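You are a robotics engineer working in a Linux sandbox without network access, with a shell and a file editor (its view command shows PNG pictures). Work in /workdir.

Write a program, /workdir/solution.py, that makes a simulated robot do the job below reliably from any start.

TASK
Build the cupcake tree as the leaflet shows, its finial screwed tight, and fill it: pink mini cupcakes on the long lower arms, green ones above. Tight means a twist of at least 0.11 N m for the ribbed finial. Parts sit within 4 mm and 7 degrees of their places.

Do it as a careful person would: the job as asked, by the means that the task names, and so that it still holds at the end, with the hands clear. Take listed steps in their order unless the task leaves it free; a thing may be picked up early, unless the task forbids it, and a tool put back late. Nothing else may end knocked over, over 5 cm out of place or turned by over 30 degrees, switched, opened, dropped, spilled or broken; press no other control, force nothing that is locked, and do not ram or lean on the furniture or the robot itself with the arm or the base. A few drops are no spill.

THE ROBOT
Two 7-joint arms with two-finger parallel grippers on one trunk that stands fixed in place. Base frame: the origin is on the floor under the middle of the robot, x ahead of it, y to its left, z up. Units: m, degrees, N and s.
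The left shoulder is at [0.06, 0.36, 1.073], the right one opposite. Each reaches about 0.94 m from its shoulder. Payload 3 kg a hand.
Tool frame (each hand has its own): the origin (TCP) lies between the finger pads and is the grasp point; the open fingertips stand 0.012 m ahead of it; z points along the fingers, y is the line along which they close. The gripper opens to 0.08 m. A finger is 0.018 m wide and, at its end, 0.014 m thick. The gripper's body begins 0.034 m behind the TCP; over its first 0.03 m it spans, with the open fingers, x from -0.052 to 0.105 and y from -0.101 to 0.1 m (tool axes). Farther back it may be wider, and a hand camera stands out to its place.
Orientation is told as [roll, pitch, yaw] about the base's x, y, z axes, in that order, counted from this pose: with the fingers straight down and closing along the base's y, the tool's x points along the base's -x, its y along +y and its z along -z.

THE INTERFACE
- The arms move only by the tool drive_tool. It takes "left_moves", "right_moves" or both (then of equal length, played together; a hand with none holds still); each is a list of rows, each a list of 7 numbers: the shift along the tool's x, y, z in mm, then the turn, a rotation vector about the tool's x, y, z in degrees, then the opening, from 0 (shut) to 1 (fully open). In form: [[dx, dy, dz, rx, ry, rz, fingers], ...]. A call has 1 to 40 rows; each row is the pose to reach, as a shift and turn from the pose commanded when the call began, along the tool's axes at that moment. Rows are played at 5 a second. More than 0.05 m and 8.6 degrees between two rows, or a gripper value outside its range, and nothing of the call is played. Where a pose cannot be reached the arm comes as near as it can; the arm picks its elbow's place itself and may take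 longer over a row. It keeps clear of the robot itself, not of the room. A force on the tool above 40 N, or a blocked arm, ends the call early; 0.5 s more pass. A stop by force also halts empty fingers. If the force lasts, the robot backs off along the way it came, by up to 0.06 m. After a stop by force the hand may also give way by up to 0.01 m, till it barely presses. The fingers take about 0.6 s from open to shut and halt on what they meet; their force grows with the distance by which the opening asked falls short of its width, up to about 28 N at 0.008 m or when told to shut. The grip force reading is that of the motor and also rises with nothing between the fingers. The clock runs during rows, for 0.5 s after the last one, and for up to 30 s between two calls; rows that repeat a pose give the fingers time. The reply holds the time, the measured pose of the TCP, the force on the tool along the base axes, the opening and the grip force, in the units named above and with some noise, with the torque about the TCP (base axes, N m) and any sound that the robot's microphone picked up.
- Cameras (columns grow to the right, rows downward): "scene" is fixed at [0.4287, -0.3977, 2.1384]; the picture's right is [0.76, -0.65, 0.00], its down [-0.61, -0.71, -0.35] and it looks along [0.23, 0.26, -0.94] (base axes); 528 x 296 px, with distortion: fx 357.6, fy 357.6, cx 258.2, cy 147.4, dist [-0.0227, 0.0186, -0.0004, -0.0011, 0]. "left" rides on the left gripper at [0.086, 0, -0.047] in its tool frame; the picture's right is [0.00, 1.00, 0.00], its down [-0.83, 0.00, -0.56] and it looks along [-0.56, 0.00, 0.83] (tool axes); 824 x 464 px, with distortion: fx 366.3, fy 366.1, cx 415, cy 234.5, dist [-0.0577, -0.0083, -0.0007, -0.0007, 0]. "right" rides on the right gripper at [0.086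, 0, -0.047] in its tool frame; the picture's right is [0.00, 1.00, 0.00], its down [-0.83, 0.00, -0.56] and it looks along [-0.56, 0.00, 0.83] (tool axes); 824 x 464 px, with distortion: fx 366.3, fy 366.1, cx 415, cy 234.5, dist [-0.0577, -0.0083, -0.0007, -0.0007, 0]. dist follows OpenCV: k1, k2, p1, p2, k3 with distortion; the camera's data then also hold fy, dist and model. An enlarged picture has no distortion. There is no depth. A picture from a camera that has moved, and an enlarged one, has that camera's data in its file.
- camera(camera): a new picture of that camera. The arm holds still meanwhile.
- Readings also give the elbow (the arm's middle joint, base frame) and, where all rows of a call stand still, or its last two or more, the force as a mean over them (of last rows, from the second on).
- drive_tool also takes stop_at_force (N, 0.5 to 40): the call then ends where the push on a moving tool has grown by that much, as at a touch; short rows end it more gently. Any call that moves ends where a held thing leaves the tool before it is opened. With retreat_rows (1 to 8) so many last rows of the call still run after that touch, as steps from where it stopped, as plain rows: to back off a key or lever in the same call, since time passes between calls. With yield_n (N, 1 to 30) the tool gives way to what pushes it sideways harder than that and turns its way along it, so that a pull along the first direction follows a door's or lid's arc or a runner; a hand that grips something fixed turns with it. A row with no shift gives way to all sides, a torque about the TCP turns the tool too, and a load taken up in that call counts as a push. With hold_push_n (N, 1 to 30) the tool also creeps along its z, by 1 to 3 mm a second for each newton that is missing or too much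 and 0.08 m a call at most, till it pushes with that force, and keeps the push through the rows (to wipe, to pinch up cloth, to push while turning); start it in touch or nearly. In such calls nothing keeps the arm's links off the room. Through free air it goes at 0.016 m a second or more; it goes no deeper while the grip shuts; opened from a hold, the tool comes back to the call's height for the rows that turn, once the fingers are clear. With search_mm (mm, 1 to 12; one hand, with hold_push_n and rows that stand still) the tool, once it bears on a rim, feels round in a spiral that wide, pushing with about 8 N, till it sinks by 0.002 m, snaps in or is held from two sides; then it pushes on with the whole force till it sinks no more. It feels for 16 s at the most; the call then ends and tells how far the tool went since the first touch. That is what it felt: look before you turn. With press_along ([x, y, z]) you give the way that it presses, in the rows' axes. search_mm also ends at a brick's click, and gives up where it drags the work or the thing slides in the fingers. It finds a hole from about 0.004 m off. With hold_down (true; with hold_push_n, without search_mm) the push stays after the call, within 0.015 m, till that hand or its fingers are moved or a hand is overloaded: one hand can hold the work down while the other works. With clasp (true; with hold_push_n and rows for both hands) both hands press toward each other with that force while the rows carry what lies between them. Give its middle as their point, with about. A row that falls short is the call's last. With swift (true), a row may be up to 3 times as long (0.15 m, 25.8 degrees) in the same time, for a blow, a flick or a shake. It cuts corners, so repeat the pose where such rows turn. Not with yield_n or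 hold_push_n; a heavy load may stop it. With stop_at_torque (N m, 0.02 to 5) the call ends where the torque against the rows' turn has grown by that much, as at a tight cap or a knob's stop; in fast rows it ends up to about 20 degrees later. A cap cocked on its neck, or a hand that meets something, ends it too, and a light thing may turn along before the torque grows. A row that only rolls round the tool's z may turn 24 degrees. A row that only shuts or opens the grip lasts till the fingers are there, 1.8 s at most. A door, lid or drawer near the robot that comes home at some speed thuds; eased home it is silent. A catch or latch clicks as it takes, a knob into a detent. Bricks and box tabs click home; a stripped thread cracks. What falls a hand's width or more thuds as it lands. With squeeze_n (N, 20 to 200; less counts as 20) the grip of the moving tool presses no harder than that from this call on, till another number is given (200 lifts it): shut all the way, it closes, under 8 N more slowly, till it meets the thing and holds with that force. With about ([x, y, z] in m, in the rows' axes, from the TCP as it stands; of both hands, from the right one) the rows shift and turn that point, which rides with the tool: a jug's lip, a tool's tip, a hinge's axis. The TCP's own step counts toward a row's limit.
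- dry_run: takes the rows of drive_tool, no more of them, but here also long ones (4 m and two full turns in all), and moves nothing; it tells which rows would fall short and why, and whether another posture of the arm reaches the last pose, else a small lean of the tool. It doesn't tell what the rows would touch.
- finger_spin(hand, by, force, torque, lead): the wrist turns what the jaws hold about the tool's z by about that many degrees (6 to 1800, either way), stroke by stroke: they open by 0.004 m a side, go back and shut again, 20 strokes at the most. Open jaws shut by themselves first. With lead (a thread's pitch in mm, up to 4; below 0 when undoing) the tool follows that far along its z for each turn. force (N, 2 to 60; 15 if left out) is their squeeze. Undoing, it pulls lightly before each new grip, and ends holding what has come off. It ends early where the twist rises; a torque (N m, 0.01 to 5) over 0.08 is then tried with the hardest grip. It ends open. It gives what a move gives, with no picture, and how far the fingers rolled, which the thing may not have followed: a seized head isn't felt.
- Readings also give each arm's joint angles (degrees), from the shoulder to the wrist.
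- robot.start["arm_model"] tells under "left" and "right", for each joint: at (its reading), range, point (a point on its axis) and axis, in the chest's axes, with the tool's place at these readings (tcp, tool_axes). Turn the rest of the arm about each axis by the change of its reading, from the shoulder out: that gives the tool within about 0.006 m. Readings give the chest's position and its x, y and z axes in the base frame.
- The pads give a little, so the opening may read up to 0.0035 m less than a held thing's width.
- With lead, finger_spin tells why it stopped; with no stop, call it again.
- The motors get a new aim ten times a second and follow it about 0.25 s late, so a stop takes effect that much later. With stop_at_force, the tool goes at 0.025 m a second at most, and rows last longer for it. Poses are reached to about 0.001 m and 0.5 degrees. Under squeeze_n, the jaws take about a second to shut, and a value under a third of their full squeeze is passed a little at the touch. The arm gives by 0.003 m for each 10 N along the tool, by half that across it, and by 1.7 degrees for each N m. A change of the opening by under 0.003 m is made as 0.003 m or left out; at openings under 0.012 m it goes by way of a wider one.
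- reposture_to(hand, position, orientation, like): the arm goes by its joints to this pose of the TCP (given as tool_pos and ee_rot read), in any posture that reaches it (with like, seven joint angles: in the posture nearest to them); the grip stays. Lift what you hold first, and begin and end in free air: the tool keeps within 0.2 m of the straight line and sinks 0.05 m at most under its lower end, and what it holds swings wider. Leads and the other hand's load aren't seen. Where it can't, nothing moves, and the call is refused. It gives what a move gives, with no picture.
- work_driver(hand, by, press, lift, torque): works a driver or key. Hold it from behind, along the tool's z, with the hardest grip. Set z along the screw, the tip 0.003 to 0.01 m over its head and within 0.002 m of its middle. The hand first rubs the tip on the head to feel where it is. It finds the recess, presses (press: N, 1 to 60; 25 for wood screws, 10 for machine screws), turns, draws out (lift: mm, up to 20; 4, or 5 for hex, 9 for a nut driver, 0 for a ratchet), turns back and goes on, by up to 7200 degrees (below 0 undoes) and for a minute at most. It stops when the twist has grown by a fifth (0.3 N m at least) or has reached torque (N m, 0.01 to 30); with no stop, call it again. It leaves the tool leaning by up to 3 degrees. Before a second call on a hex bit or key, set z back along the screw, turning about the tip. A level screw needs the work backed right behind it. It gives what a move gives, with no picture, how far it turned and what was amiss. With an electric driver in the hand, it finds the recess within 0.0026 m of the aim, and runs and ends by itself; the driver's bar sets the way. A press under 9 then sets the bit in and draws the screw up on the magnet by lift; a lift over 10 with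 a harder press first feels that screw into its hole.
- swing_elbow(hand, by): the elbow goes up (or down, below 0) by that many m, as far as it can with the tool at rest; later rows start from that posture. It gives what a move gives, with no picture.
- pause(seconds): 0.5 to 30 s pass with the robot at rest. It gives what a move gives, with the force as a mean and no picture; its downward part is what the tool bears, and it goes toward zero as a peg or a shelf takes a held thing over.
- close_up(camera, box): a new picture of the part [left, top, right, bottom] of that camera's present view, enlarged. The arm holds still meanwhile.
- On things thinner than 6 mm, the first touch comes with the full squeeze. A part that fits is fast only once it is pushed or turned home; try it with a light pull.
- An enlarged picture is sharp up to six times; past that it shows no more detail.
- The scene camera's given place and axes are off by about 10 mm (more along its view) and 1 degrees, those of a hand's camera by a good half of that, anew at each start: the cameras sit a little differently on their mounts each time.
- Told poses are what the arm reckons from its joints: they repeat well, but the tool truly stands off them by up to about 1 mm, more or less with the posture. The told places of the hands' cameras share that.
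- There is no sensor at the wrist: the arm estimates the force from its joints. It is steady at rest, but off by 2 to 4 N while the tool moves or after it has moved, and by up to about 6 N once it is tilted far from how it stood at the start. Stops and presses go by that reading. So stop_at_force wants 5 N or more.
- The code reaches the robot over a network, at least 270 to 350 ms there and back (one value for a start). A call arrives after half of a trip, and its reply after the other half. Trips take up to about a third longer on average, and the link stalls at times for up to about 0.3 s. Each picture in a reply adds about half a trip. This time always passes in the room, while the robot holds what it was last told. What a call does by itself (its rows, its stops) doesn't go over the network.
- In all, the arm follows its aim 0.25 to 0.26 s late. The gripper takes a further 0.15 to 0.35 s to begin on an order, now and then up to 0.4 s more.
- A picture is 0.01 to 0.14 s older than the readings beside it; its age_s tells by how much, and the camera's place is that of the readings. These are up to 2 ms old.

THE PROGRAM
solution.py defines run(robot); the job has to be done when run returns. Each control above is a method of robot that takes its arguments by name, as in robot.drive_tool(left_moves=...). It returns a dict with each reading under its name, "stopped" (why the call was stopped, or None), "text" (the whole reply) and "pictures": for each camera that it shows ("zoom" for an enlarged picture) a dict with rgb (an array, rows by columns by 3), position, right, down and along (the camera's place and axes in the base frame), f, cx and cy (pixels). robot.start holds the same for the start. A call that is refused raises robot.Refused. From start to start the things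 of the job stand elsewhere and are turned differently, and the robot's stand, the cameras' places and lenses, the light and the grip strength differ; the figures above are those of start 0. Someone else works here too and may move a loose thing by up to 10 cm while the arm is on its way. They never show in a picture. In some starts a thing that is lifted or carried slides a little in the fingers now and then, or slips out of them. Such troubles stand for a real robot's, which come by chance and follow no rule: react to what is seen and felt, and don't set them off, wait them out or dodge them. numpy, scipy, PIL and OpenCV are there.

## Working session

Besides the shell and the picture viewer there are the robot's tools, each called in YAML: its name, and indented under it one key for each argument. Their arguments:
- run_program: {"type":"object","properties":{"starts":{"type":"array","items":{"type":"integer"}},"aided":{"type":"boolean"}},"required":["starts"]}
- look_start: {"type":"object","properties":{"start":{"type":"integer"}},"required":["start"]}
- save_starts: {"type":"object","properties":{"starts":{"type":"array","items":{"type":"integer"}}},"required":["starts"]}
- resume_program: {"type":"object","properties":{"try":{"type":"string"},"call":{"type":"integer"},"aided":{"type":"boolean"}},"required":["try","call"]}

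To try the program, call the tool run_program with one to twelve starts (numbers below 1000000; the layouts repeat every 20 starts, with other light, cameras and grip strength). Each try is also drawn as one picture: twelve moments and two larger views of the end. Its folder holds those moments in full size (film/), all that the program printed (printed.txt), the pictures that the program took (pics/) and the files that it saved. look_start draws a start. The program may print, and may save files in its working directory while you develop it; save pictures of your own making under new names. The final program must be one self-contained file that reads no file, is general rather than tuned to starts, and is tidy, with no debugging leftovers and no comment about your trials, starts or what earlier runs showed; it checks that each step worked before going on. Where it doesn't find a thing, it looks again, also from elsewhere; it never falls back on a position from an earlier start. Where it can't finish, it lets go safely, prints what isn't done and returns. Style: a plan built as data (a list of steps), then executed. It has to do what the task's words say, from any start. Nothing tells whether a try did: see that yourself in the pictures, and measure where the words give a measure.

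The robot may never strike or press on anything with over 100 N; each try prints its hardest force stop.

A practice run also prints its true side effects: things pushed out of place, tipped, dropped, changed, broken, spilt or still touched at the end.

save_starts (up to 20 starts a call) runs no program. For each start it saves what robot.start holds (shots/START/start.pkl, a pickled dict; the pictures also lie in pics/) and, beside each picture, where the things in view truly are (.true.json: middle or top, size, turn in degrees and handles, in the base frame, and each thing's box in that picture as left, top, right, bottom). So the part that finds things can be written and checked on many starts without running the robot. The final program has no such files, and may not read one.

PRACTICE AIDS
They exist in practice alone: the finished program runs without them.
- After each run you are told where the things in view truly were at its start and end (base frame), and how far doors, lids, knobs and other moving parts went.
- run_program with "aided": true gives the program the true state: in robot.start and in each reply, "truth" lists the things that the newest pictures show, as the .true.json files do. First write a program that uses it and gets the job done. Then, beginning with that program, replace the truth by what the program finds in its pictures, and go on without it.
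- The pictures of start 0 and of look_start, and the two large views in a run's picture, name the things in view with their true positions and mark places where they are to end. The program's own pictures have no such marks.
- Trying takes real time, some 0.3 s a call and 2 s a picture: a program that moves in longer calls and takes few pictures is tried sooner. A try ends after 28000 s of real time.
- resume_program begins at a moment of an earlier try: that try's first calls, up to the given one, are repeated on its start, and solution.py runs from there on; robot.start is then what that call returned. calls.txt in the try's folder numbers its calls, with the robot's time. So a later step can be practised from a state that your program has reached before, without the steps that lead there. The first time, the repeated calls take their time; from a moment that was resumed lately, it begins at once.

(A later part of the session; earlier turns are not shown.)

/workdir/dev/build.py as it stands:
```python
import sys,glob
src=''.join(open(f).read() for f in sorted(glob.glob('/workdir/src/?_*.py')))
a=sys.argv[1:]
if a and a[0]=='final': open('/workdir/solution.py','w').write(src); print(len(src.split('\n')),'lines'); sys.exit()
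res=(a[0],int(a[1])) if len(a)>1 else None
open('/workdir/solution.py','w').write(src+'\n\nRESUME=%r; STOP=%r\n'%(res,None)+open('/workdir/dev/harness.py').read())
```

```bash
cd /workdir; cat src/c_hand.py src/d_room.py
```

```text
# ---------------------------------------------------------------- the hands

TOOL = np.diag([-1.0, 1, -1, 1])
CAMERA = frame(-0.0857, 0, 0.0476, pitch=-34.21) @ np.diag([1.0, 1, -1, 1])[:, [1, 0, 2, 3]]
FULL_OPENING, JAW_STEP, ROWS_PER_CALL = 0.08, 0.0028, 21
WRIST_HEIGHT, WRIST_OFFSET, WRIST_WIDTH, WRIST_RADIUS, STRETCH = 0.207, 0.088, 0.075, 0.055, 0.719
ROLL_MIDDLE, ROLL_RANGE = -45, 156


class Hand:
    def __init__(self, robot, side):
        self.robot, self.side, self.readings = robot, side, robot.start
        self.sign = 1 if side == "left" else -1
        self.shoulder = np.array(robot.start["chest position"]) + (0.06, 0.36 * self.sign, 0)
        self.home = frame(*self.shoulder + (0.36, 0.09 * self.sign, 0))
        self.optics = robot.start["pictures"][side]
        self.aim = told_pose(self.optics) @ inv(CAMERA)
        self.bias = self.aim[:3, 3] - self.reading("tool_pos")
        self.opening = min(FULL_OPENING, self.width)
        self.fix = np.eye(4)  # from the camera's told pose to its true one
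        self.white = white_of(self.optics)
        self.load = None      # the part between the jaws
        self.grip = None      # the hand's pose in that part's frame

    def reading(self, name):
        return np.array(self.readings[f"{self.side}_{name}"])

    @property
    def width(self):
        return float(self.reading("gripper_width"))

    @property
    def pose(self):
        pose = frame(*self.reading("tool_pos") + self.bias)
        pose[:3, :3] = Rotation.from_euler("xyz", self.reading("ee_rot"), degrees=True).as_matrix()
        return pose

    def bearing(self, poses):
        return np.arctan2(poses[..., 1, 3] - self.shoulder[1], poses[..., 0, 3] - self.shoulder[0]) / DEGREE

    def roll(self, poses):
        """The last joint's angle from the middle of its range."""
        return wrapped(self.sign * (heading(poses) - self.bearing(poses)) - ROLL_MIDDLE)

    def wrist(self, poses):
        """The wrist's middle, and the direction along its axle to the side where the forearm joins it."""
        axis = poses[..., :3, 2]
        top = poses[..., :3, 3] + WRIST_HEIGHT * axis
        outward = (top - self.shoulder) * (1, 1, 0)
        outward = unit(outward - axis * (outward * axis).sum(-1, keepdims=True))
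        return top - WRIST_OFFSET * outward, self.sign * np.cross(outward, axis)

    def stretch_left(self, poses):
        return STRETCH - norm(self.wrist(poses)[0] - self.shoulder, axis=-1)

    def wrist_gap(self, poses, cloud):
        middle, along = self.wrist(poses)
        return cKDTree(cloud).query([middle, middle + WRIST_WIDTH * along])[0].min(0) - WRIST_RADIUS

    def reach(self, poses):
        """How far the arm is from its limits; a degree of the wrist counts as a millimetre."""
        return np.minimum(self.stretch_left(poses), (ROLL_RANGE - abs(self.roll(poses))) * MM)

    def drawn_in(self, pose):
        """The pose, moved toward the shoulder if it is out of reach."""
        inward = unit((self.shoulder - pose[:3, 3]) * (1, 1, 0))
        return frame(*inward * max(0.0, 1.1 * (0.008 - self.stretch_left(pose)))) @ pose

    def glide(self, start, end, stride):
        """The poses of a straight move that turns the way that the wrist can."""
        turn = self.sign * (self.roll(end) - self.roll(start)) + self.bearing(end) - self.bearing(start)
        shift = end[:3, 3] - start[:3, 3]
        lean, last_lean = (step_of(inv(upright(pose)) @ pose) for pose in (start, end))
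        count = int(max(norm(shift) / stride, np.hypot(turn, norm(last_lean - lean) / DEGREE) / 7.8)) + 1
        return [frame(*start[:3, 3] + share * shift, heading(start) + share * turn)
                @ motion(lean + share * (last_lean - lean)) for share in np.arange(1, count + 1) / count]

    def drive(self, poses, **options):
        """Plays the poses as rows, and tells why the arm stopped early if it did."""
        for first in range(0, len(poses), ROWS_PER_CALL):
            batch = poses[first:first + ROWS_PER_CALL]
            rows = [[*step_of(TOOL @ inv(self.aim) @ pose @ TOOL) / spread(1, 1, 1, 1, 1, 1),
                     self.opening / FULL_OPENING] for pose in batch]
            self.readings = self.robot.drive_tool(**{self.side + "_moves": np.array(rows).tolist()}, **options)
            if self.readings["stopped"]:
                self.aim = self.pose
                return self.readings["stopped"]
            self.aim = batch[-1]
        return None

    def follow(self, poses):
        stopped = self.drive(poses)
        if stopped or gap(self.pose, poses[-1]) > 0.012:
            self.aim = self.pose
            raise Trouble(f"the {self.side} hand did not get where it should: {stopped or 'out of reach'}")

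    def go(self, pose, stride=0.02):
        self.follow(self.glide(self.aim, pose, stride))

    def settle(self, pose):
        """Goes to a pose close by, and takes out the error with which the arm follows."""
        for _ in range(3):
            self.aim = self.pose
            self.go(pose)
            if norm(self.pose[:2, 3] - pose[:2, 3]) < 0.5 * MM:
                break

    def feel(self, pose, force):
        """Moves slowly toward the pose, and tells whether it met something."""
        stopped = self.drive(self.glide(self.aim, pose, 0.02), stop_at_force=force)
        if stopped and "left the tool" in stopped:
            raise Trouble(f"the {self.side} hand lost what it held")
        return bool(stopped)

    def set_jaws(self, width, rows=3):
        self.opening = width
        self.drive([self.aim] * rows)

    def pinch(self, width):
        """Closes lightly on a soft part.

        Jaws that halt short of the opening asked go on to squeeze hard. So they close to just clear of the
        part, and are then asked for a little less than their shortest step, which takes them past their aim.
        """
        self.set_jaws(width + JAW_STEP, rows=1)
        for share in (0.83, 0.92):
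            if self.width > width + JAW_STEP / 2:
                self.set_jaws(self.width - share * JAW_STEP, rows=1)
        self.opening = self.width + 0.5 * MM

    def tighten(self):
        """Screws for some turns, and tells whether the twist rose to the finial's torque."""
        self.readings = self.robot.finger_spin(hand=self.side, by=1800, force=20, torque=FINIAL_TORQUE,
                                               lead=THREAD_PITCH_MM)
        self.aim, self.opening = self.pose, self.width
        return "rose to the torque" in self.readings["text"]

    def view(self):
        return View(self.robot.camera(camera=self.side)["pictures"][self.side], self.fix, self.white)

    def close_up(self, point, radius):
        lens = Lens(self.optics, self.pose @ CAMERA @ self.fix)
        share = max(1 / 6, 2 * radius * lens.scale(point) / lens.size[1])
        if share > 0.8:
            return self.view()
        half = share * lens.size / 2
        middle = np.clip(lens.project(point), half, lens.size - half)
        box = np.round(np.r_[middle - half, middle + half]).astype(int).tolist()
        return View(self.robot.close_up(camera=self.side, box=box)["pictures"]["zoom"], self.fix, self.white)


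# ---------------------------------------------------------------- room to move

# The hand as boxes in mm, from (x, |y|, z) to (x, |y|, z); the fingers' y counts from their pads.
BODY = np.array([[(-28, -103, 34), (28, 103, 150)], [(28, -20, 45), (54, 20, 90)],
                 [(-118, -20, 44), (-28, 20, 90)]]) * MM
NECK_RADIUS, NECK_START = 0.046, 0.09
FINGERS = np.array([[(-9, 0, -12), (9, 14, 12)], [(-11, 6, 15), (11, 27, 34)]]) * MM
BODY_CORNERS = np.vstack([block(*box.T) for box in BODY])
FINGER_ALLOWANCE = 0.008  # the fingers may pass this much closer than the body
HOLDER_HEIGHT = 0.035     # of the racks and blocks on the mat
TIGHT, AMPLE = 0.004, 0.014
# Where the foot may go: the grid's spacing, how far, by which turns, and how reluctantly
SITE_SEARCHES = [(0.011, 0.046, range(-24, 25, 4), 0), (0.018, 0.15, range(-30, 30, 6), 2.5)]


def clearance(poses, opening, cloud, floor):
    """For each pose of a hand, its gap to the cloud of points and to the holders on the mat."""
    gaps = carried(poses, BODY_CORNERS)[..., 2].min(-1) - floor - HOLDER_HEIGHT
    low, high = poses[:, :3, 3].min(0), poses[:, :3, 3].max(0)
    cloud = cloud[((cloud > low - (0.16, 0.16, 0.035)) & (cloud < high + (0.16, 0.16, 1))).all(1)]
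    if len(cloud):
        local = ((cloud - poses[:, None, :3, 3]) @ poses[:, :3, :3]).astype(np.float32).T
        local[1] = abs(local[1])
        beside, below = np.hypot(local[0], local[1]) - NECK_RADIUS, NECK_START - local[2]
        gaps = np.minimum(gaps, np.where(below > 0, np.hypot(np.maximum(beside, 0), below), beside).min(0))
        for boxes, allowance in ((BODY, 0), (FINGERS + (0, opening / 2, 0), FINGER_ALLOWANCE)):
            for first, last in boxes.astype(np.float32)[..., None, None]:
                beyond = np.maximum(first - local, local - last)
                distance = np.sqrt((np.maximum(beyond, 0) ** 2).sum(0)) + np.minimum(beyond.max(0), 0)
                gaps = np.minimum(gaps, distance.min(0) + allowance)
    return gaps


class Move(NamedTuple):
    margin: float
    hand: Hand
    part: Part
    seat: int
    turn: np.ndarray  # to the like-shaped pose of the part that goes onto the seat
    grip: np.ndarray  # the hand's pose in that frame


class Room:
    """The mat's height and the parts, as far as they are known."""

    def __init__(self, floor=None, parts=()):
        self.floor, self.parts = floor, list(parts)
        self.holders = np.zeros((0, 3))

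    def cloud(self, without=None):
        return np.vstack([self.holders] + [part.points for part in self.parts if part is not without])

    def loose(self, kind):
        return [part for part in self.parts if part.kind is kind and not part.seat]

    def placed(self, name):
        return sorted((part for part in self.parts if part.seat and part.seat[0] == name), key=lambda part: part.seat)

    def seats(self, step):
        """The step's seats, each as its base and its pose."""
        return [(base, base.pose @ seat) for base in self.placed(step.base) for seat in step.seats]

    def empty_seats(self, step):
        taken = [part.seat[1] for part in self.placed(step.name)]
        return [number for number in range(len(self.seats(step))) if number not in taken]

    def after(self, step):
        """The room as it will be after that step."""
        moved = self.loose(step.kind)[:len(self.seats(step))]
        return Room(self.floor, [part for part in self.parts if part not in moved]
                    + [Part(step.kind, pose, (step.name, number)) for number, (_, pose) in enumerate(self.seats(step))])

    def after_move(self, step, move):
        return Room(self.floor, [part for part in self.parts if part is not move.part]
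                    + [Part(step.kind, self.seats(step)[move.seat][1], (step.name, move.seat))])

    def margin(self, hand, poses, without=None):
        cloud = self.cloud(without)
        return np.min([hand.reach(poses), hand.wrist_gap(poses, cloud),
                       clearance(poses, hand.opening, cloud, self.floor)], axis=0)

    def route(self, hand, end):
        """The rows of the best way there: straight, or else up, across and down."""
        cloud, start = self.cloud(hand.load), hand.aim
        nearby = cKDTree(cloud) if hand.load else None
        options = [[start, end]] + [
            [start, *(hand.drawn_in(raised(pose, height - pose[2, 3])) for pose in (start, end)), end]
            for height in max(start[2, 3], end[2, 3]) + np.arange(0, 0.22, 0.03)]
        rated = []
        for corners in options:
            poses = np.array([start] + [pose for leg in zip(corners, corners[1:]) for pose in hand.glide(*leg, 0.015)])
            gaps = np.min([hand.reach(poses) + AMPLE, hand.wrist_gap(poses, cloud),
                           clearance(poses, hand.opening, cloud, self.floor or 0)], axis=0)
            if hand.load:
                points = carried(poses @ inv(hand.grip), hand.load.kind.hull)
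                gaps = np.minimum(gaps, nearby.query(points, distance_upper_bound=0.03)[0].min(1) - 0.003)
            if gaps.min() >= min(0.001, gaps[0] - 0.002):
                rated.append((len(poses) + np.exp((0.016 - gaps) / 0.0025).sum(), corners))
        if not rated:
            raise Trouble(f"there is no free way for the {hand.side} hand")
        _, corners = min(rated, key=lambda rating: rating[0])
        stride = 0.035 if hand.load else 0.045
        return [pose for leg in zip(corners, corners[1:]) for pose in (*hand.glide(*leg, stride), leg[1])]

    def viewpoints(self, hand, part, yaw):
        """Poses on several sides from which the hand sees the part well, the best first."""
        cloud, rated = self.cloud(part) - part.mark, []
        stands = [(pitch, ahead, height) for pitch in (0, -12, -24)
                  for ahead, height in ((0, 0.06), (0.01, 0.09), (0.03, 0.12), (0.05, 0.16), (0.08, 0.22))]
        for turn in (0, 25, -25, 50, -50, 90, -90, 135, -135, 180):
            poses = np.array([frame(*part.mark, yaw + turn, pitch) @ frame(-ahead, 0, height)
                              for pitch, ahead, height in stands])
            sights = unit((poses @ CAMERA)[:, :3, 3] - part.mark)
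            along = sights @ cloud.T
            hidden = ((along > 0.015) & ((cloud ** 2).sum(1) - along ** 2 < 0.025 ** 2)).sum(1)
            costs = np.array(stands) @ (-0.004, 0, 1) + 0.001 * abs(turn) + 0.002 * hidden
            costs[self.margin(hand, poses) < 0.01] = np.inf
            rated.append((costs.min(), poses[costs.argmin()]))
        return [pose for cost, pose in sorted(rated, key=lambda rating: rating[0]) if cost < np.inf]


class Ways:
    """The ways in which the hands can bring these parts to the empty seats of a step."""

    def __init__(self, room, hands, step, parts, grips, known_gaps=None):
        kind, cloud = step.kind, room.cloud()
        self.hands, self.parts, self.kind, self.grips = hands, parts, kind, grips
        self.seats = {number: room.seats(step)[number][1] for number in room.empty_seats(step)}
        self.leans = np.arcsin(grips[:, 2, 0]) / DEGREE
        self.picks, self.places, self.gaps = {}, {}, known_gaps or {}
        for part in parts:
            stages = part.pose @ raised(grips, np.linspace(0, kind.hover, 3))
            gaps = [clearance(poses, kind.opening, cloud, room.floor) for poses in stages]
            steepness = 0.0002 * np.maximum(np.arccos(stages[0, :, 2, 2].clip(-1, 1)) / DEGREE - 16, 0)
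            for hand in hands:
                margins = np.min([*gaps, *hand.reach(stages), hand.wrist_gap(stages[0], cloud)], axis=0)
                self.picks[part, hand] = np.minimum(margins, AMPLE) - steepness
        for number, seat in self.seats.items():
            top = max(step.depth + APPROACH, step.stop + kind.hover)
            stages = raised(seat @ grips, np.linspace(step.stop, top, 3))
            if number not in self.gaps:
                filled = np.r_[cloud, carried(raised(seat, step.stop), kind.hull)]
                self.gaps[number] = [clearance(poses, kind.opening, filled, room.floor) for poses in stages]
            for hand in hands:
                margins = np.min([*self.gaps[number], *hand.reach(stages)], axis=0)
                self.places[number, hand] = np.minimum(margins, AMPLE) - 0.0001 * abs(self.leans)

    def best(self, part, number):
        grips = self.grips
        turns = heading(grips)[:, None] - heading(grips)
        unlike = abs(wrapped(turns, self.kind.symmetry)) + abs(self.leans[:, None] - self.leans) > 0.1
        moves = []
        for hand in self.hands:
            before, after = (hand.roll(pose @ grips) for pose in (part.pose, self.seats[number]))
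            margins = np.minimum(self.picks[part, hand][:, None], self.places[number, hand])
            margins -= unlike + 5e-6 * (abs(before[:, None] - after) + 2 * abs(after))
            pick, place = np.unravel_index(margins.argmax(), margins.shape)
            moves.append(Move(margins.max(), hand, part, number, frame(yaw=turns[pick, place]), grips[place]))
        return max(moves, key=lambda move: move.margin)

    def share_out(self):
        """A move from the kit for each seat, the tightest first."""
        loose = [part for part in self.parts if not part.seat]
        table = {(part, number): self.best(part, number) for part in loose for number in self.seats}
        plans = [sorted((table[pair] for pair in zip(order, self.seats)), key=lambda move: move.margin)
                 for order in permutations(loose, len(self.seats))]
        return max(plans, key=lambda plan: [round(move.margin, 4) for move in plan])


def next_move(room, hands, step, grips):
    """The move to make next. It must not block those that follow.

    A cupcake that no hand can take straight to its seat is handed on by way of another seat.
    """
    def tightest(move):
        then = room.after_move(step, move)
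        rest = Ways(then, hands, step, then.loose(step.kind), grips).share_out()
        return min(later.margin for later in [move] + rest)

    relays = room.placed(step.name) if step.kind.soft else []
    ways = Ways(room, hands, step, room.loose(step.kind) + relays, grips)
    plan = ways.share_out()
    if not step.kind.soft:
        return max(plan, key=tightest)
    easy = [move for move in plan if move.margin > TIGHT]
    return easy[0] if easy else max(plan[:1] + [ways.best(part, plan[0].seat) for part in relays],
                                    key=lambda move: move.margin)


def choose_site(room, hands, foot):
    """Rehearses the plan with the foot shifted and turned a little, for the most room in all its steps.

    Gives the like-shaped pose of the foot from which the tree counts, and that pose at the best site.
    """
    known_gaps = {}

    def crowding(site, total, bound):
        rooms = [Room(room.floor, [part for part in room.parts if part is not foot] + [Part(FOOT, site, ("foot", 0))])]
        for step in PLAN[1:-1]:
            rooms.append(rooms[-1].after(step))
        for step, then in reversed(list(zip(PLAN[1:], rooms))):
            parts = [] if step.kind.soft else then.loose(step.kind)
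            ways = Ways(then, hands, step, parts, step.kind.grips, known_gaps.get(step.name))
            known_gaps[step.name] = ways.gaps
            margins = ([move.margin for move in ways.share_out()] if parts else
                       [max(ways.places[number, hand].max() for hand in hands) for number in ways.seats])
            total += np.exp(-np.array(margins) / 0.003).sum()
            if total > bound:
                break
        return total

    neighbours = cKDTree(room.cloud(foot)[:, :2])
    best = np.inf, None, None
    for spacing, radius, turns, penalty in SITE_SEARCHES:
        for shift in sorted(block(*[np.arange(-8, 9) * spacing] * 2, [0]), key=norm):
            cost = penalty + norm(shift)
            if norm(shift) > radius or (shift.any() and neighbours.query((foot.mark + shift)[:2])[0] < 0.09):
                continue
            for count, turn in product((0, 60), turns):
                if cost < best[0]:
                    start = foot.pose @ frame(yaw=count)
                    site = frame(*shift) @ start @ frame(yaw=turn)
                    best = min(best, (crowding(site, cost, best[0]), start, site), key=lambda option: option[0])
    return best[1:]
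```

```bash
cd /workdir; cat src/e_job.py; cat dev/harness.py
```

```text
# ---------------------------------------------------------------- the job

LOOKOUTS = [(0.66, 0.22, 1.05), (0.7, 0.34, 1.05), (0.72, 0.15, 1.06), (0.56, 0.3, 1.08)]  # x, |y|, z
LOOKOUT_PITCH = 12
TABLE_HEIGHT, TABLE_SPAN = 0.78, 0.15  # where the mat is looked for
# The hand's yaw and pitch, and where it has the target: ahead, aside and below
CALIBRATION_VIEWS = [(0, 0, 0.04, 0, 0.16), (0, 18, 0, 0, 0.09), (55, 0, 0.02, 0.04, 0.1), (0, -12, 0.03, -0.04, 0.09),
                     (-60, -8, -0.02, 0, 0.07), (-115, 8, 0.02, 0, 0.08), (-170, 0, -0.03, 0, 0.12)]
PART_SPANS = [spread(3, 3, 1, 1, 1, 4), spread(7, 7, 2, 1, 1, 8)]
GRIP_SPANS = [spread(0.6, 1, 5, 0.5, 6, 0.5), spread(4, 1, 8, 0.5, 10, 0.5), spread(10, 1, 14, 2, 25, 3)]
# Where a part is tried next if it does not go in: mm, mm and degrees from its seat
TRIES = [(0, 0, 0), (0, 0, 0), (1.4, 0, 3), (-1.4, 0, -3), (0, 1.4, -3), (0, -1.4, 3)]
FELT_HOME, SEEN_HOME = 0.0025, 0.006  # how near its seat a part must be felt, and be seen after that
SEEN_LEVEL = 7 * DEGREE
SLIDE = 0.008  # how far a part may slide between the fingers without its showing
HOLDER_DEPTH = 0.03
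SETBACKS_IN_A_ROW, MOVES_PER_STEP = 5, 12


class Job:
    def __init__(self, robot):
        self.hands = [Hand(robot, side) for side in ("left", "right")]
        self.room = Room()
        self.kit = None  # the room as it was first seen

    # -- moving

    def travel(self, hand, pose):
        if gap(hand.aim, pose) > MM:
            hand.follow(self.room.route(hand, pose))

    def make_way(self, hand):
        for other in self.hands:
            if other is not hand:
                self.travel(other, other.home)

    def nearest_hand(self, point):
        hand = min(self.hands, key=lambda hand: norm(hand.shoulder - point))
        self.make_way(hand)
        return hand

    # -- looking

    def survey(self, floor_span=MM):
        """Finds the loose parts anew, from one place after another until the whole kit is accounted for."""
        found, views = [part for part in self.room.parts if part.seat], []
        for x, y, z in LOOKOUTS:
            for hand in sorted(self.hands, key=lambda hand: hand.sign * hand.aim[1, 3]):
                hand.opening = FULL_OPENING
                self.travel(hand, frame(x, y * hand.sign, z, pitch=LOOKOUT_PITCH))
                views.append(hand.view())
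            if self.room.floor is None:
                fits = [fit for view in views[-2:] for fit in view.search(HUB, 2, TABLE_HEIGHT, TABLE_SPAN)]
                floors = [fit.pose[2, 3] for fit in fits if fit.edges > 0.7]
                if not floors:
                    continue
                self.room.floor = np.median(floors)
            if self.kit:
                found += [part for part in self.room.parts
                          if part not in found and any(view.shows(part) for view in views[-2:])]
            found += take_stock(views[-2:], self.room.floor, floor_span, found)
            if len(found) == sum(KIT.values()):
                break
        for kind in KIT:
            if self.kit and kind.tilts and lacking(kind, found):
                found += find_fallen(views, kind, self.room.floor, found)
        self.room.parts = found

    def calibrate(self, hand, target):
        """Finds how the hand's camera sits, from views of one part. Gives the mat's height as it saw it."""
        self.make_way(hand)
        sightings, misfit = [], np.inf
        for yaw, pitch, ahead, aside, height in CALIBRATION_VIEWS:
            poses = raised(frame(*target.mark, yaw * hand.sign, pitch) @ frame(-ahead, -aside, height),
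                           np.arange(0, 0.05, 0.01))
            poses = poses[self.room.margin(hand, poses) > 0.01]
            if not len(poses):
                continue
            self.travel(hand, poses[0])
            slack = 14 if len(sightings) < 3 else 7
            view = hand.close_up(target.mark, target.kind.size + slack * MM)
            fit = view.locate(target.kind, target.pose, spread(slack, slack, slack, 1.5, 1.5, 6))
            if fit.good:
                sightings.append((view.told, inv(view.pose) @ fit.pose))
                hand.fix, target.pose, misfit = adjust_camera(sightings, target)
        if len(sightings) < 5 or misfit > 0.5 * MM:
            hand.fix = np.eye(4)
            raise Trouble(f"the {hand.side} camera's views of a {target.kind.name} do not agree")
        return target.mark[2] - target.kind.mark[2] - target.kind.rest

    def measure(self, hand, part, yaw=None, spans=PART_SPANS):
        """Refines a part's pose: from where the hand is, or else from the side that the yaw gives."""
        kind = part.kind
        viewpoints = self.room.viewpoints(hand, part, heading(hand.aim) if yaw is None else yaw)
        for pose in ([hand.aim] if yaw is None else []) + viewpoints[:2]:
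            self.travel(hand, pose)
            for _ in range(2):
                attempts = [(part.pose, span) for span in spans] + ([] if part.seat else kind.upsets(part.pose))
                fit = hand.close_up(part.mark, kind.size + 0.004).best_fit(kind, attempts)
                if not fit.good:
                    break
                before, part.pose = part.mark, fit.pose
                if norm(part.mark - before) < 0.005:
                    return
        raise Missing(part)

    def check(self, hand, part):
        """Makes sure, from where the hand is, that a part has not been moved."""
        fit = hand.view().locate(part.kind, part.pose, PART_SPANS[-1])
        if not fit.good or norm(carried(fit.pose, part.kind.mark) - part.mark) > SEEN_HOME:
            raise Missing(part)

    def check_neighbours(self, hand, part):
        """Makes sure that no cupcake has been put down beside the part."""
        view = hand.view()
        for kind in (PINK, GREEN):
            for fit in view.search(kind, 1, self.room.floor, MM, self.room.parts):
                stray = Part(kind, fit.pose)
                if norm(stray.mark - part.mark) < 0.1 and not any(map(stray.overlaps, self.room.parts)):
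                    self.room.parts.append(stray)
                    raise Trouble(f"a {kind.name} has been moved")

    def inspect(self, hand, part, step, number, yaw=None):
        """Looks whether the part sits in that seat. One that sits askew counts as loose."""
        self.measure(hand, part, yaw)
        _, seat = self.room.seats(step)[number]
        if norm(part.mark - carried(seat, part.kind.mark)) < SEEN_HOME and norm((part.pose - seat)[:3, 2]) < SEEN_LEVEL:
            part.seat = step.name, number

    def inspect_empty_seats(self, step):
        for number in self.room.empty_seats(step):
            part = Part(step.kind, self.room.seats(step)[number][1])
            hand = self.nearest_hand(part.mark)
            self.room.parts.append(part)
            try:
                self.inspect(hand, part, step, number, hand.bearing(part.pose))
            except Missing:
                self.room.parts.remove(part)
            if not lacking(step.kind, self.room.parts):
                break

    def measure_grip(self, hand):
        """Finds how the load sits between the jaws."""
        kind = hand.load.kind
        view = hand.close_up(carried(hand.pose @ inv(hand.grip), kind.mark), kind.size + 0.008)
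        pose = view.told @ inv(CAMERA)
        fit = view.best_fit(kind.gripped(hand.grip), [(pose @ inv(hand.grip), span) for span in GRIP_SPANS], pose)
        if not fit.good:
            raise Trouble(f"the {kind.name} does not sit in the {hand.side} hand as it should")
        hand.grip = inv(fit.pose) @ pose

    def still_holds(self, hand):
        kind = hand.load.kind
        if not kind.soft:
            return hand.width > kind.width / 2
        return hand.view().colour_scores(kind, hand.pose @ inv(hand.grip))[0] > 0.4

    # -- handling

    def pick(self, hand, part, grip, lift):
        """Picks the part up, unless a close look shows that another grip should be chosen."""
        kind, expected = part.kind, part.pose
        hand.opening = kind.opening
        self.travel(hand, part.pose @ raised(grip, kind.hover))
        self.check_neighbours(hand, part)
        self.measure(hand, part)
        if gap(expected, part.pose) > 0.008 and self.room.margin(hand, part.pose @ grip[None])[0] < TIGHT:
            return False
        over = part.pose @ raised(grip, kind.hover)
        if gap(hand.aim, over) > 0.012:
            self.travel(hand, over)
        hand.settle(part.pose @ raised(grip, kind.hover - 0.015))
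        if hand.feel(part.pose @ grip, force=6 if kind.soft else 8):
            hand.go(over)
            raise Trouble(f"the {hand.side} hand met something over the {kind.name}")
        if kind.soft:
            hand.pinch(kind.width)
        else:
            hand.set_jaws(0.0)
        hand.load, hand.grip, part.seat = part, inv(part.pose) @ hand.pose, None
        if abs(hand.width - kind.width) > 0.003:
            self.release(hand)
            raise Trouble(f"the {hand.side} hand did not get hold of the {kind.name}")
        hand.go(raised(hand.aim, lift), stride=0.012)
        if not self.still_holds(hand):
            raise Trouble(f"the {kind.name} did not come along with the {hand.side} hand")
        if kind is not FOOT:
            self.measure_grip(hand)
        return True

    def release(self, hand):
        kind, hand.load = hand.load.kind, None
        hand.set_jaws(kind.opening)
        hand.go(raised(hand.aim, kind.hover))

    def lower(self, hand, seat, depth, stop):
        """Feels the load down along the seat's axis, and tells whether it got there."""
        def height():
            return (inv(seat) @ hand.pose @ inv(hand.grip))[2, 3]

        soft = hand.load.kind.soft
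        goal = stop if stop or soft else -SLIDE
        for force in (6, 9, 12):
            before = height()
            touched = hand.feel(hand.aim @ inv(hand.grip) @ frame(z=goal - before) @ hand.grip, force)
            if height() < stop + FELT_HOME:
                return touched or goal == stop
            if soft or height() > min(before - MM, depth - 0.002):
                break
        return goal != stop and height() < SLIDE

    def carry(self, hand, seat, depth, stop):
        """Brings the load over a seat, if the hand has room there as it now holds the load."""
        poses = seat @ raised(hand.grip, np.array([stop, depth + APPROACH]))
        if self.room.margin(hand, poses, hand.load).min() < -0.006:
            raise Trouble(f"the {hand.load.kind.name} has slid too far in the {hand.side} hand")
        if gap(hand.aim, poses[-1]) > 0.008:
            self.travel(hand, poses[-1])

    def insert(self, hand, seat, depth, stop=0.0):
        """Brings the load into a seat. Where it catches, it is lifted and tried a little aside."""
        self.carry(hand, seat, depth, stop)
        for x, y, yaw in TRIES:
            self.measure_grip(hand)
            self.carry(hand, seat, depth, stop)
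            aim = seat @ frame(x * MM, y * MM, 0, yaw)
            hand.settle(aim @ frame(z=depth + 0.004) @ hand.grip)
            if self.lower(hand, aim, depth, stop):
                return
            hand.go(aim @ frame(z=depth + APPROACH) @ hand.grip)
        raise Trouble(f"the {hand.load.kind.name} does not go in")

    def grip_for_shift(self, hand, part, site, grips):
        hand.opening = part.kind.opening
        margins = np.min([self.room.margin(hand, pose @ raised(grips, height), part)
                          for pose in (part.pose, site) for height in (0, part.kind.hover)], axis=0)
        preference = abs(wrapped(heading(site @ grips) - hand.bearing(site))) + 100 * abs(grips[:, 2, 0])
        best = np.argmax(np.minimum(margins, 0.03) - 2e-5 * preference)
        if margins[best] < 0:
            raise Trouble(f"no hand has room to move the {part.kind.name}")
        return grips[best]

    def fetch(self, part):
        """Stands a part that has got out of easy reach in its place in the kit."""
        site = frame(*self.kit.loose(part.kind)[0].pose[:2, 3], self.room.floor, heading(part.pose))
        hand = self.nearest_hand(part.mark)
        if self.pick(hand, part, self.grip_for_shift(hand, part, site, part.kind.more_grips), part.kind.hover):
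            self.insert(hand, site, HOLDER_DEPTH)
            part.pose = site
            self.release(hand)

    def empty_hands(self):
        """Puts back what a hand still holds."""
        for hand in self.hands:
            if hand.load and self.still_holds(hand):
                try:
                    self.insert(hand, hand.load.pose, HOLDER_DEPTH)
                except Trouble:
                    hand.feel(hand.load.pose @ hand.grip, force=6)
            if hand.load:
                self.release(hand)

    # -- steps

    def prepare(self):
        self.room = Room()
        self.survey(floor_span=0.01)
        floors = []
        for hand in self.hands:
            targets = self.room.loose(HUB) + self.room.loose(LONG_ARM)
            if not targets:
                raise Trouble("the kit is not to be seen")
            x, y, z = LOOKOUTS[0]
            floors.append(self.calibrate(hand, min(targets, key=lambda part: norm(part.mark - (x, y * hand.sign, z)))))
        self.room.floor = np.mean(floors)

    def note_kit(self):
        unseen = [kind.name for kind in KIT if lacking(kind, self.room.parts)]
        if unseen:
            raise Trouble("not to be found: " + ", ".join(unseen))
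        self.kit = Room(self.room.floor, map(copy, self.room.parts))
        self.room.holders = np.vstack([carried(part.pose, ring(*part.kind.holder, 24) * MM)
                                       for part in self.room.parts if part.kind.holder])

    def place_foot(self, step):
        foot, = self.room.loose(FOOT)
        hand = self.nearest_hand(foot.mark)
        self.measure(hand, foot, hand.bearing(foot.pose), spans=())
        foot.pose, site = choose_site(self.room, self.hands, foot)
        if self.pick(hand, foot, self.grip_for_shift(hand, foot, site, FOOT.grips), lift=0.015):
            hand.go(raised(site @ hand.grip, 0.015), stride=0.012)
            foot.pose = site
            hand.go(site @ hand.grip, stride=0.005)
            self.release(hand)
            self.measure(hand, foot)
            foot.seat = step.name, 0

    def place_next(self, step):
        kind = step.kind
        move = next_move(self.room, self.hands, step, kind.grips)
        if move.margin < MM and kind.more_grips is not None:
            if step.screw:
                return self.fetch(move.part)
            move = max(move, next_move(self.room, self.hands, step, kind.more_grips), key=lambda move: move.margin)
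        margin, hand, part, number, turn, grip = move
        if margin < -0.003:
            raise Trouble(f"no hand has room to place a {kind.name}")
        part.pose = part.pose @ turn
        self.make_way(hand)
        base, seat = self.room.seats(step)[number]
        hand.opening = kind.opening
        self.measure(hand, base, heading(seat @ grip))
        _, seat = self.room.seats(step)[number]
        if not self.pick(hand, part, grip, kind.hover):
            return None
        if base.kind is FOOT:
            self.carry(hand, seat, step.depth, step.stop)
            self.check(hand, base)
        self.insert(hand, seat, step.depth, step.stop)
        tight = not step.screw or any(hand.tighten() for _ in range(5))
        part.pose = seat
        self.release(hand)
        if not tight:
            raise Trouble(f"the {kind.name} does not get tight")
        return self.inspect(hand, part, step, number)

    def to_do(self, step):
        return len(self.room.empty_seats(step)) if step.base else 1 - len(self.room.placed(step.name))

    def do(self, step):
        if lacking(step.kind, self.room.parts) and not step.screw:
            self.inspect_empty_seats(step)
        if len(self.room.loose(step.kind)) < self.to_do(step):
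            raise Trouble(f"a {step.kind.name} is not to be found")
        for _ in range(MOVES_PER_STEP):
            if not self.to_do(step):
                return
            (self.place_next if step.base else self.place_foot)(step)
        raise Trouble(f"a {step.kind.name} does not stay in its place")

    def work(self):
        self.empty_hands()
        if not self.kit:
            self.prepare()
        self.survey()
        if not self.kit:
            self.note_kit()
        for step in PLAN:
            self.do(step)

    def progress(self):
        return sum(bool(part.seat) for part in self.room.parts)

    def finish(self):
        self.empty_hands()
        for hand in self.hands:
            self.travel(hand, hand.home)


def run(robot):
    job = Job(robot)
    setbacks = []  # how far the job had got at each
    while setbacks.count(job.progress()) < SETBACKS_IN_A_ROW:
        try:
            job.work()
            break
        except (Trouble, robot.Refused) as trouble:
            print("Setback:", trouble)
            if isinstance(trouble, Missing) and trouble.part.kind is FOOT:
                trouble.part.seat = None
            setbacks.append(job.progress())
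    try:
        job.finish()
    except (Trouble, robot.Refused) as trouble:
        print("The hands could not be drawn back:", trouble)
    undone = list(dropwhile(lambda step: not job.to_do(step), PLAN))
    print("Not done: " + ", ".join(step.name for step in undone) if undone else "The tree is built and filled.")
"""dev tail: logs fits, keeps pictures and job states. Appended to the source by dev/build.py"""
import pickle as _pk, os as _os, time as _time, traceback as _tb
np.set_printoptions(precision=2,suppress=True,linewidth=200)
_KINDS={k.name:k for k in KIT}
class _P(_pk.Pickler):
    def persistent_id(s,o):
        if isinstance(o,Kind): return ('kind',o.name)
        if isinstance(o,_Robot): return ('robot',)
        if isinstance(o,type) and o in(Hand,Room,Part,Job): return ('class',o.__name__)
class _U(_pk.Unpickler):
    def persistent_load(s,p): return _KINDS[p[1]] if p[0]=='kind' else _R if p[0]=='robot' else globals()[p[1]]
_R=None; _N=[0]; _T0=_time.time()
TRUE={'foot':('cupcake tree foot',(0,0,.02)),'post':('six-sided post',(0,0,.104)),'hub':('arm hub',(0,0,.04)),'long arm':('long cup arm',(.055,0,-.0017)),'short arm':('short cup arm',(.035,0,-.0017)),
 'pink cupcake':('pink mini cupcake',(0,0,.0243)),'green cupcake':('green mini cupcake',(0,0,.0243)),'finial':('finial',(0,0,.018))}
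class _Robot:
    def __init__(s,r,n=0): s.r=r; s.start=r.start; s.Refused=r.Refused; s.n=n; s.truth=[]; s.seen=[]; s.pic=None; s.t=0; s.lastread=n
    def __getattr__(s,name):
        def f(**k):
            r=getattr(s.r,name)(**k); s.n+=1
            if isinstance(r.get('truth'),list):
                s.truth=r['truth']
                if r.get('pictures'):
                    new=[t for t in s.truth if not any(t['name']==o['name'] and norm(np.subtract(t['centre'],o['centre']))<0.006 for o in s.seen)]
                    if new and s.n>6: print('  #%d truth new:'%s.n,[(t['name'],t['centre'],t['yaw'],t['tilt']) for t in new if t['centre'][2]<0.8 or t['tilt']>3]) if any(t['centre'][2]<0.8 or t['tilt']>3 for t in new) else None
                    s.seen+=new
            if r.get('pictures'): s.pic=list(r['pictures'].values())[0]
            if 'left_tool_pos' in r: s.t=r['time_s']; s.lastread=s.n
            if r['stopped'] or name=='finger_spin':
                h='left' if 'left_moves' in k or k.get('hand')=='left' else 'right'
                print('  #%d %s F'%(s.n,name),r[h+'_force'],'w',r[h+'_gripper_width'],' | '.join(l for l in r['text'].split('\n') if not l.startswith(('left','right','chest','time_s','truth')))[:300 if name=='finger_spin' else 110])
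            elif 'sound' in r['text'] or 'hear' in r['text']: print('  #%d'%s.n,[l for l in r['text'].split('\n') if 'sound' in l or 'hear' in l])
            return r
        return f
def _err(kind,pose):
    name,c=TRUE[kind.name]; c=carried(pose,np.array(c)); T=[t for t in _R.truth if name in t['name']]
    if not T: return ''
    t=min(T,key=lambda t:norm(c-t['centre']))
    return 'err %s yaw %.1f (true tilt %s)'%((c-t['centre'])*1000,wrapped(heading(pose)-t['yaw']-0,60 if kind.name in('foot','post') else kind.symmetry),t['tilt'])
_locate=View.locate; _search=View.search; _quiet=[0]
def _s(s,*a,**k):
    _quiet[0]+=1
    try: return _search(s,*a,**k)
    finally: _quiet[0]-=1
def _l(s,kind,guess,span,pivot=None):
    f=_locate(s,kind,guess,span,pivot)
    if not _quiet[0]:
        name='%03d_%s'%(_R.n,kind.name.split()[0]); name+='x'*len([x for x in _os.listdir('.') if x.startswith(name) and x.endswith('jpg')]); d=inv(pivot if pivot is not None else guess@frame(*kind.mark)); d=step_of(d@f.pose@inv(guess)@inv(d))/spread(1,1,1,1,1,1)
        print('  #%d %s%s e%.2f c%.2f moved'%(_R.n,kind.name,' held' if pivot is not None else '',f.edges,f.colours),d.round(1),_err(kind,f.pose),'' if f.good else 'BAD')
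        im=np.clip(s.image,0,255).astype(np.uint8); e=kind.edges[kind.edges[:,2]>=kind.sunk-1e-6]
        e=s.showing(e,f.pose); px,ac=s.trace(e,f.pose)
        if len(px):
            t,ok=s.nearest_edges(px,ac,3); tol=max(1.0,0.25*MM*s.scale(carried(f.pose,kind.mark)))
            for p,q,o in zip(px,t,ok):
                if abs(p).max()<2000: cv2.circle(im,(int(p[0]*16),int(p[1]*16)),20,(0,255,0) if o>.3 and norm(p-q)<tol else (255,0,0),-1,cv2.LINE_AA,4)
        cv2.imwrite(name+'.jpg',im[...,::-1])
        _pk.dump(dict(pic=_R.pic,fix=inv(s.told)@s.pose,white=s.white,kind=kind.name,guess=guess,span=span,pivot=pivot,truth=_R.truth,fit=f.pose),open(name+'.pkl','wb'))
    return f
_shows=View.shows
def _sh(s,*a,**k):
    _quiet[0]+=1
    try: return _shows(s,*a,**k)
    finally: _quiet[0]-=1
View.locate=_l; View.search=_s; View.shows=_sh
_vinit=View.__init__
def _vi(s,p,fix,white): _vinit(s,p,fix,white); s.white=white
View.__init__=_vi
def _wrap(cls,name,before=None,after=None):
    f=getattr(cls,name)
    def g(s,*a,**k):
        if before: before(s,*a,**k)
        r=f(s,*a,**k)
        if after: after(s,r,*a,**k)
        return r
    setattr(cls,name,g)
def _state(job,step):
    print('== %s call %d t %.0f'%(step.name,_R.lastread,_R.t),flush=True)
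    _P(open('state%d.pk'%_R.lastread,'wb')).dump(job)
_wrap(Job,'place_next',_state); _wrap(Job,'place_foot',_state)
def _stock(job,r,*a,**k):
    print('  survey floor %.4f'%(job.room.floor or 0),len(job.room.parts),[(p.kind.name[:3],*(p.pose[:3,3]*1000).round().astype(int).tolist(),round(heading(p.pose))) for p in job.room.parts if not p.seat])
_wrap(Job,'survey',None,_stock)
_wrap(Job,'calibrate',None,lambda j,r,h,t:print('  fix',h.side,step_of(h.fix)/spread(1,1,1,1,1,1),'target',t.mark*1000,'floor %.4f'%r))
_wrap(Job,'pick',lambda j,h,p,g,*a,**k:print('  pick',h.side,p.kind.name,p.pose[:3,3]*1000,'yaw %.0f lean %.0f'%(heading(p.pose@g),-np.degrees(np.arcsin(g[2,0])))),lambda j,r,h,*a,**k:print('  holds w %.4f f %s'%(h.width,h.reading('gripper_force')),'J',h.reading('joint angles').round()))
_wrap(Hand,'feel',None,lambda h,r,pose,force:print('  #%d feel %d N'%(_R.n,force),r,'off',(h.pose[:3,3]-pose[:3,3])*1000,'F',h.reading('force'),'J7 %.0f model %.0f'%(h.reading('joint angles')[6],h.roll(h.pose)-45)))
_adj=adjust_camera
def adjust_camera(s,p):
    r=_adj(s,p); print('     misfit %.2f'%(r[2]*1000),step_of(r[0])/spread(1,1,1,1,1,1)); return r
_run=run; _Job=Job
def run(robot):
    global _R,Job
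    _R=_Robot(robot,RESUME[1] if RESUME else 0)
    if RESUME:
        job=_U(open('/workdir/runs/%s/state%d.pk'%RESUME,'rb')).load(); _sv=_Job.survey
        def _once(s,*a,**k): _Job.survey=_sv
        _Job.survey=_once
        _Job.__init__=lambda s,r:s.__dict__.update(job.__dict__)
    if STOP: del PLAN[STOP:]
    import sys; out=sys.stdout; sys.stdout=open('log.txt','w',buffering=1)
    try: _run(_R)
    except Exception: print(_tb.format_exc()[-900:])
    sys.stdout=out; print(''.join(l[:200].rstrip()+'\n' for l in open('log.txt') if l.startswith(('Setback','Not','Trace')) or 'Error' in l)[:900],end='')
    print('calls',_R.n,'time',_R.t,'cpu %.0f wall %.0f'%(_time.process_time(),_time.time()-_T0))
```

```bash
cd /workdir; ls runs | tail -8; grep -n "" runs/024_start17/log.txt | sed -n '/#30[0-9]/,$p' | cut -c1-220 | head -90
```

```text
022_start18
023_start17
024_start17
024_start18
024_start3
024_start5
024_start7
024_start9
208:  #301 finial e0.63 c1.00 moved [-0.1  0.7 -0.6 -0.3  0.2  0. ] err [-0.62  1.02 -1.58] yaw -3.7 (true tilt 0) 
209:  #301 finial e0.63 c1.00 moved [ 0.   0.9 -0.9 -0.4  0.3 -0. ] err [-0.56  1.19 -1.84] yaw -3.7 (true tilt 0) 
210:  #301 finial e0.58 c1.00 moved [-0.2  0.5 -0.5  0.  -0.  -0. ] err [-0.66  0.83 -1.45] yaw -3.7 (true tilt 0) 
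211:== pink cupcakes call 300 t 761
212:  #303 long arm e0.79 c1.00 moved [-1.3 -3.7  1.2 -0.4 -0.4 -1.6] err [-0.37  0.36  0.1 ] yaw 1.0 (true tilt 1) 
213:  #303 long arm e0.80 c1.00 moved [-1.2 -3.8  1.2 -0.4 -0.4 -2. ] err [-0.17  0.46  0.16] yaw 0.5 (true tilt 1) 
214:  pick right pink cupcake [ 653.75 -272.29  748.63] yaw 131 lean 8
215:  #306 pink cupcake e0.73 c1.00 moved [ 0.1  0.8  1.1 -0.1 -0.3 -0.3] err [-0.52  0.13  0.06] yaw 0.5 (true tilt 0) 
216:  #306 pink cupcake e0.73 c1.00 moved [ 0.2  0.9  1.4 -0.  -0.2 -0.6] err [-0.43  0.02  0.37] yaw 0.2 (true tilt 0) 
217:  #306 pink cupcake e0.71 c1.00 moved [ 0.1  0.9  1.2  0.  -0.1 -0.1] err [-0.51  0.13  0.15] yaw 0.7 (true tilt 0) 
218:  #310 feel 6 N False off [-0.24 -0.02  0.33] F [-0.7 -1.7  1.5] J7 -96 model -122
219:  #312 drive_tool F [-1.2, 0.4, 0.5] w 0.043 stopped in row 1 (right hand): the held thing left the tool; the commanded pose is now the measured one
220:  #315 pink cupcake held e0.86 c0.74 moved [-0.1  0.1 -0.4 -0.  -0.1  0. ] err [ 0.2  -0.25 -1.02] yaw 0.5 (true tilt 0) 
221:  holds w 0.0428 f 0.8 J [  -7.   30.   16.  118.  -28.   32. -100.]
222:  #317 pink cupcake held e0.90 c0.74 moved [-0.2  0.1 -0.6 -0.1 -2.1 -0.1] err [ 0.39 -0.24 -1.49] yaw 0.9 (true tilt 2) 
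223:  #319 feel 6 N False off [-0.01  0.21  1.96] F [-0.2  0.4  0.2] J7 -111 model -122
224:  #322 pink cupcake e0.81 c1.00 moved [-0.1  0.6  0.7 -0.2  0.1 -0. ] err [-0.1   1.14  0.23] yaw 1.0 (true tilt 1) 
225:== pink cupcakes call 321 t 795
226:  #325 long arm e0.94 c1.00 moved [ 0.2 -4.9 -0.4  0.4  0.2 -2.7] err [-0.53  0.44 -0.12] yaw -0.8 (true tilt 1) 
227:  pick right pink cupcake [ 652.85 -421.24  750.33] yaw -4 lean 0
228:  #328 pink cupcake e0.73 c1.00 moved [-1.3  0.  -0.2 -0.1 -0.3  1.3] err [-0.93  0.41  0.45] yaw 2.2 (true tilt 0) 
229:  #328 pink cupcake e0.77 c1.00 moved [-0.7  0.1  0.4 -0.1 -0.2 -1. ] err [-1.46  0.46  1.05] yaw -0.0 (true tilt 0) 
230:  #328 pink cupcake e0.77 c1.00 moved [-1.3  0.  -0.2 -0.  -0.1 -0.3] err [-0.91  0.43  0.44] yaw 0.6 (true tilt 0) 
231:  #330 feel 6 N False off [0.17 0.29 0.04] F [-1.5  0.2  0.9] J7 -5 model -3
232:  #335 pink cupcake held e0.87 c0.76 moved [ 0.3  0.2 -1.4 -0.  -3.1 -0. ] err [ 0.05  0.84 -1.51] yaw 2.2 (true tilt 0) 
233:  holds w 0.0412 f 1.3 J [ -4.  29.  -2. 117.   2.  34.  -5.]
234:  #337 pink cupcake held e0.92 c0.76 moved [ 0.2  0.  -0.2 -0.   0.1  0. ] err [-0.66  0.77 -2.02] yaw 2.1 (true tilt 1) 
235:  #340 feel 6 N False off [ 0.06 -0.08 -0.05] F [-0.6  0.5  0.9] J7 6 model 3
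236:  #343 pink cupcake e0.73 c1.00 moved [ 1.   0.   0.9  0.2 -0.1  0. ] err [-1.21  0.69 -0.76] yaw 2.2 (true tilt 1) 
237:  #343 pink cupcake e0.75 c1.00 moved [ 1.   0.   1.1  0.2 -0.1  0.1] err [-1.3   0.65 -0.59] yaw 2.3 (true tilt 1) 
238:  #343 pink cupcake e0.74 c1.00 moved [ 1.   0.   0.9  0.  -0.   0. ] err [-1.21  0.68 -0.74] yaw 2.2 (true tilt 1) 
239:== pink cupcakes call 342 t 831
240:  #346 long arm e0.91 c1.00 moved [-0.4 -2.8 -0.1 -0.6  0.4 -2. ] err [ 0.66 -0.1   0.3 ] yaw 0.5 (true tilt 1) 
241:  pick left pink cupcake [641.19 -76.08 885.95] yaw 3 lean 0
242:  #349 pink cupcake e0.75 c1.00 moved [-1.   0.5  0.4  0.   0.3  0.8] err [-0.3   0.12 -0.33] yaw -1.9 (true tilt 1) 
243:  #349 pink cupcake e0.75 c1.00 moved [-1.   0.5  0.4  0.1  0.4  3. ] err [-0.3   0.11 -0.3 ] yaw 0.2 (true tilt 1) 
244:  #352 feel 6 N False off [-0.23  0.3  -0.22] F [-0.4  0.1  1.1] J7 18 model 41
245:  #354 drive_tool F [-0.6, 0.1, 0.9] w 0.0352 stopped in row 1 (left hand): the held thing left the tool; the commanded pose is now the measured one
246:Setback: the left hand did not get hold of the pink cupcake
247:  survey floor 0.7497 17 [('pin', 642, -77, 886, 174), ('pin', 654, -349, 749, -125), ('gre', 727, -422, 751, -180), ('gre', 728, -347, 751, -157), ('gre', 731, -274, 749, 2)]
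248:== pink cupcakes call 359 t 864
249:  #363 long arm e0.45 c0.23 moved [ 0.3 -0.   0.1 -0.  -0.1  0. ] err [-0.87  0.4  -0.08] yaw 0.3 (true tilt 1) BAD
250:  #363 long arm e0.45 c0.23 moved [ 0.3 -0.   0.1  0.  -0.   0. ] err [-0.87  0.38 -0.03] yaw 0.3 (true tilt 1) BAD
251:  #365 long arm e0.58 c0.15 moved [ 0.3 -0.1  0.2 -0.1 -0.3  0.1] err [-1.    0.55 -0.08] yaw 0.3 (true tilt 1) BAD
252:  #365 long arm e0.58 c0.15 moved [ 0.4 -0.1  0.2 -0.1 -0.3  0.1] err [-1.02  0.53 -0.05] yaw 0.3 (true tilt 1) BAD
253:Setback: a long arm is not where it should be
254:  survey floor 0.7497 17 [('pin', 642, -77, 886, 174), ('pin', 654, -349, 749, 170), ('gre', 727, -422, 751, -180), ('gre', 728, -347, 751, -157), ('gre', 731, -274, 749, 2)]
255:== pink cupcakes call 368 t 882
256:  #372 long arm e0.46 c0.23 moved [ 0.1  0.1 -0.2 -0.1 -0.5  0.1] err [-0.75  0.37 -0.63] yaw 0.3 (true tilt 1) BAD
257:  #372 long arm e0.46 c0.23 moved [ 0.   0.1 -0.3 -0.  -0.5  0.1] err [-0.71  0.37 -0.68] yaw 0.3 (true tilt 1) BAD
258:  #374 long arm e0.58 c0.23 moved [ 0.3 -0.2  0.1 -0.3 -0.3  0. ] err [-1.03  0.64 -0.23] yaw 0.2 (true tilt 1) BAD
259:  #374 long arm e0.57 c0.23 moved [ 0.3 -0.2  0.1 -0.3 -0.3  0. ] err [-1.05  0.63 -0.21] yaw 0.2 (true tilt 1) BAD
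260:Setback: a long arm is not where it should be
261:  survey floor 0.7497 17 [('pin', 642, -77, 886, 174), ('pin', 654, -349, 749, 170), ('gre', 727, -422, 751, -180), ('gre', 728, -347, 751, -157), ('gre', 731, -274, 749, 2)]
262:== pink cupcakes call 377 t 900
263:  #381 long arm e0.46 c0.23 moved [-0.   0.1 -0.1  0.1 -0.2  0.1] err [-0.57  0.33 -0.34] yaw 0.3 (true tilt 1) BAD
264:  #381 long arm e0.46 c0.23 moved [-0.   0.1 -0.1  0.1 -0.2  0.1] err [-0.56  0.34 -0.37] yaw 0.3 (true tilt 1) BAD
265:  #383 long arm e0.61 c0.15 moved [ 0.2 -0.1  0.1 -0.3 -0.3  0. ] err [-0.9   0.54 -0.19] yaw 0.2 (true tilt 1) BAD
266:  #383 long arm e0.62 c0.15 moved [ 0.2 -0.   0.1 -0.3 -0.3  0. ] err [-0.91  0.52 -0.17] yaw 0.2 (true tilt 1) BAD
267:Setback: a long arm is not where it should be
268:  survey floor 0.7497 17 [('pin', 642, -77, 886, 174), ('pin', 654, -349, 749, 170), ('gre', 727, -422, 751, -180), ('gre', 728, -347, 751, -157), ('gre', 731, -274, 749, 2)]
269:== pink cupcakes call 386 t 916
270:  #390 long arm e0.43 c0.19 moved [ 0.1  0.1  0.1  0.2 -0.   0. ] err [-0.6   0.32 -0.01] yaw 0.2 (true tilt 1) BAD
271:  #390 long arm e0.42 c0.19 moved [ 0.1  0.1  0.2  0.1 -0.1  0. ] err [-0.64  0.34 -0.01] yaw 0.3 (true tilt 1) BAD
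272:  #392 long arm e0.59 c0.19 moved [ 0.5 -0.   0.2 -0.5 -0.3 -0.1] err [-1.18  0.46 -0.09] yaw 0.1 (true tilt 1) BAD
273:  #392 long arm e0.59 c0.19 moved [ 0.5  0.   0.3 -0.5 -0.4 -0.1] err [-1.23  0.41 -0.01] yaw 0.1 (true tilt 1) BAD
274:Setback: a long arm is not where it should be
275:Not done: pink cupcakes, green cupcakes
```

```bash
cd /workdir; ls runs/024_start17 | grep -v -E "jpg|pkl|\.pk"; sed -n '305,316p;346,360p' runs/024_start17/calls.txt | cut -c1-330
```

```text
calls.txt
film
film.png
log.txt
pics
printed.txt
solution.py
305 770.8 s camera
306 772.0 s close_up
307 773.8 s drive_tool
308 774.9 s drive_tool
309 775.9 s drive_tool
310 778.3 s drive_tool
311 779.8 s drive_tool
312 781.2 s drive_tool
313 783.1 s drive_tool
314 783.5 s camera
315 784.1 s close_up
316 788.5 s drive_tool
346 840.1 s close_up
347 845.5 s drive_tool
348 845.9 s camera
349 847.4 s close_up
350 848.9 s drive_tool
351 850.0 s drive_tool
352 852.5 s drive_tool
353 853.9 s drive_tool
354 855.4 s drive_tool
355 856.8 s drive_tool
356 858.3 s drive_tool
357 860.8 s drive_tool
358 861.2 s camera
359 864.5 s drive_tool
360 864.8 s camera
```

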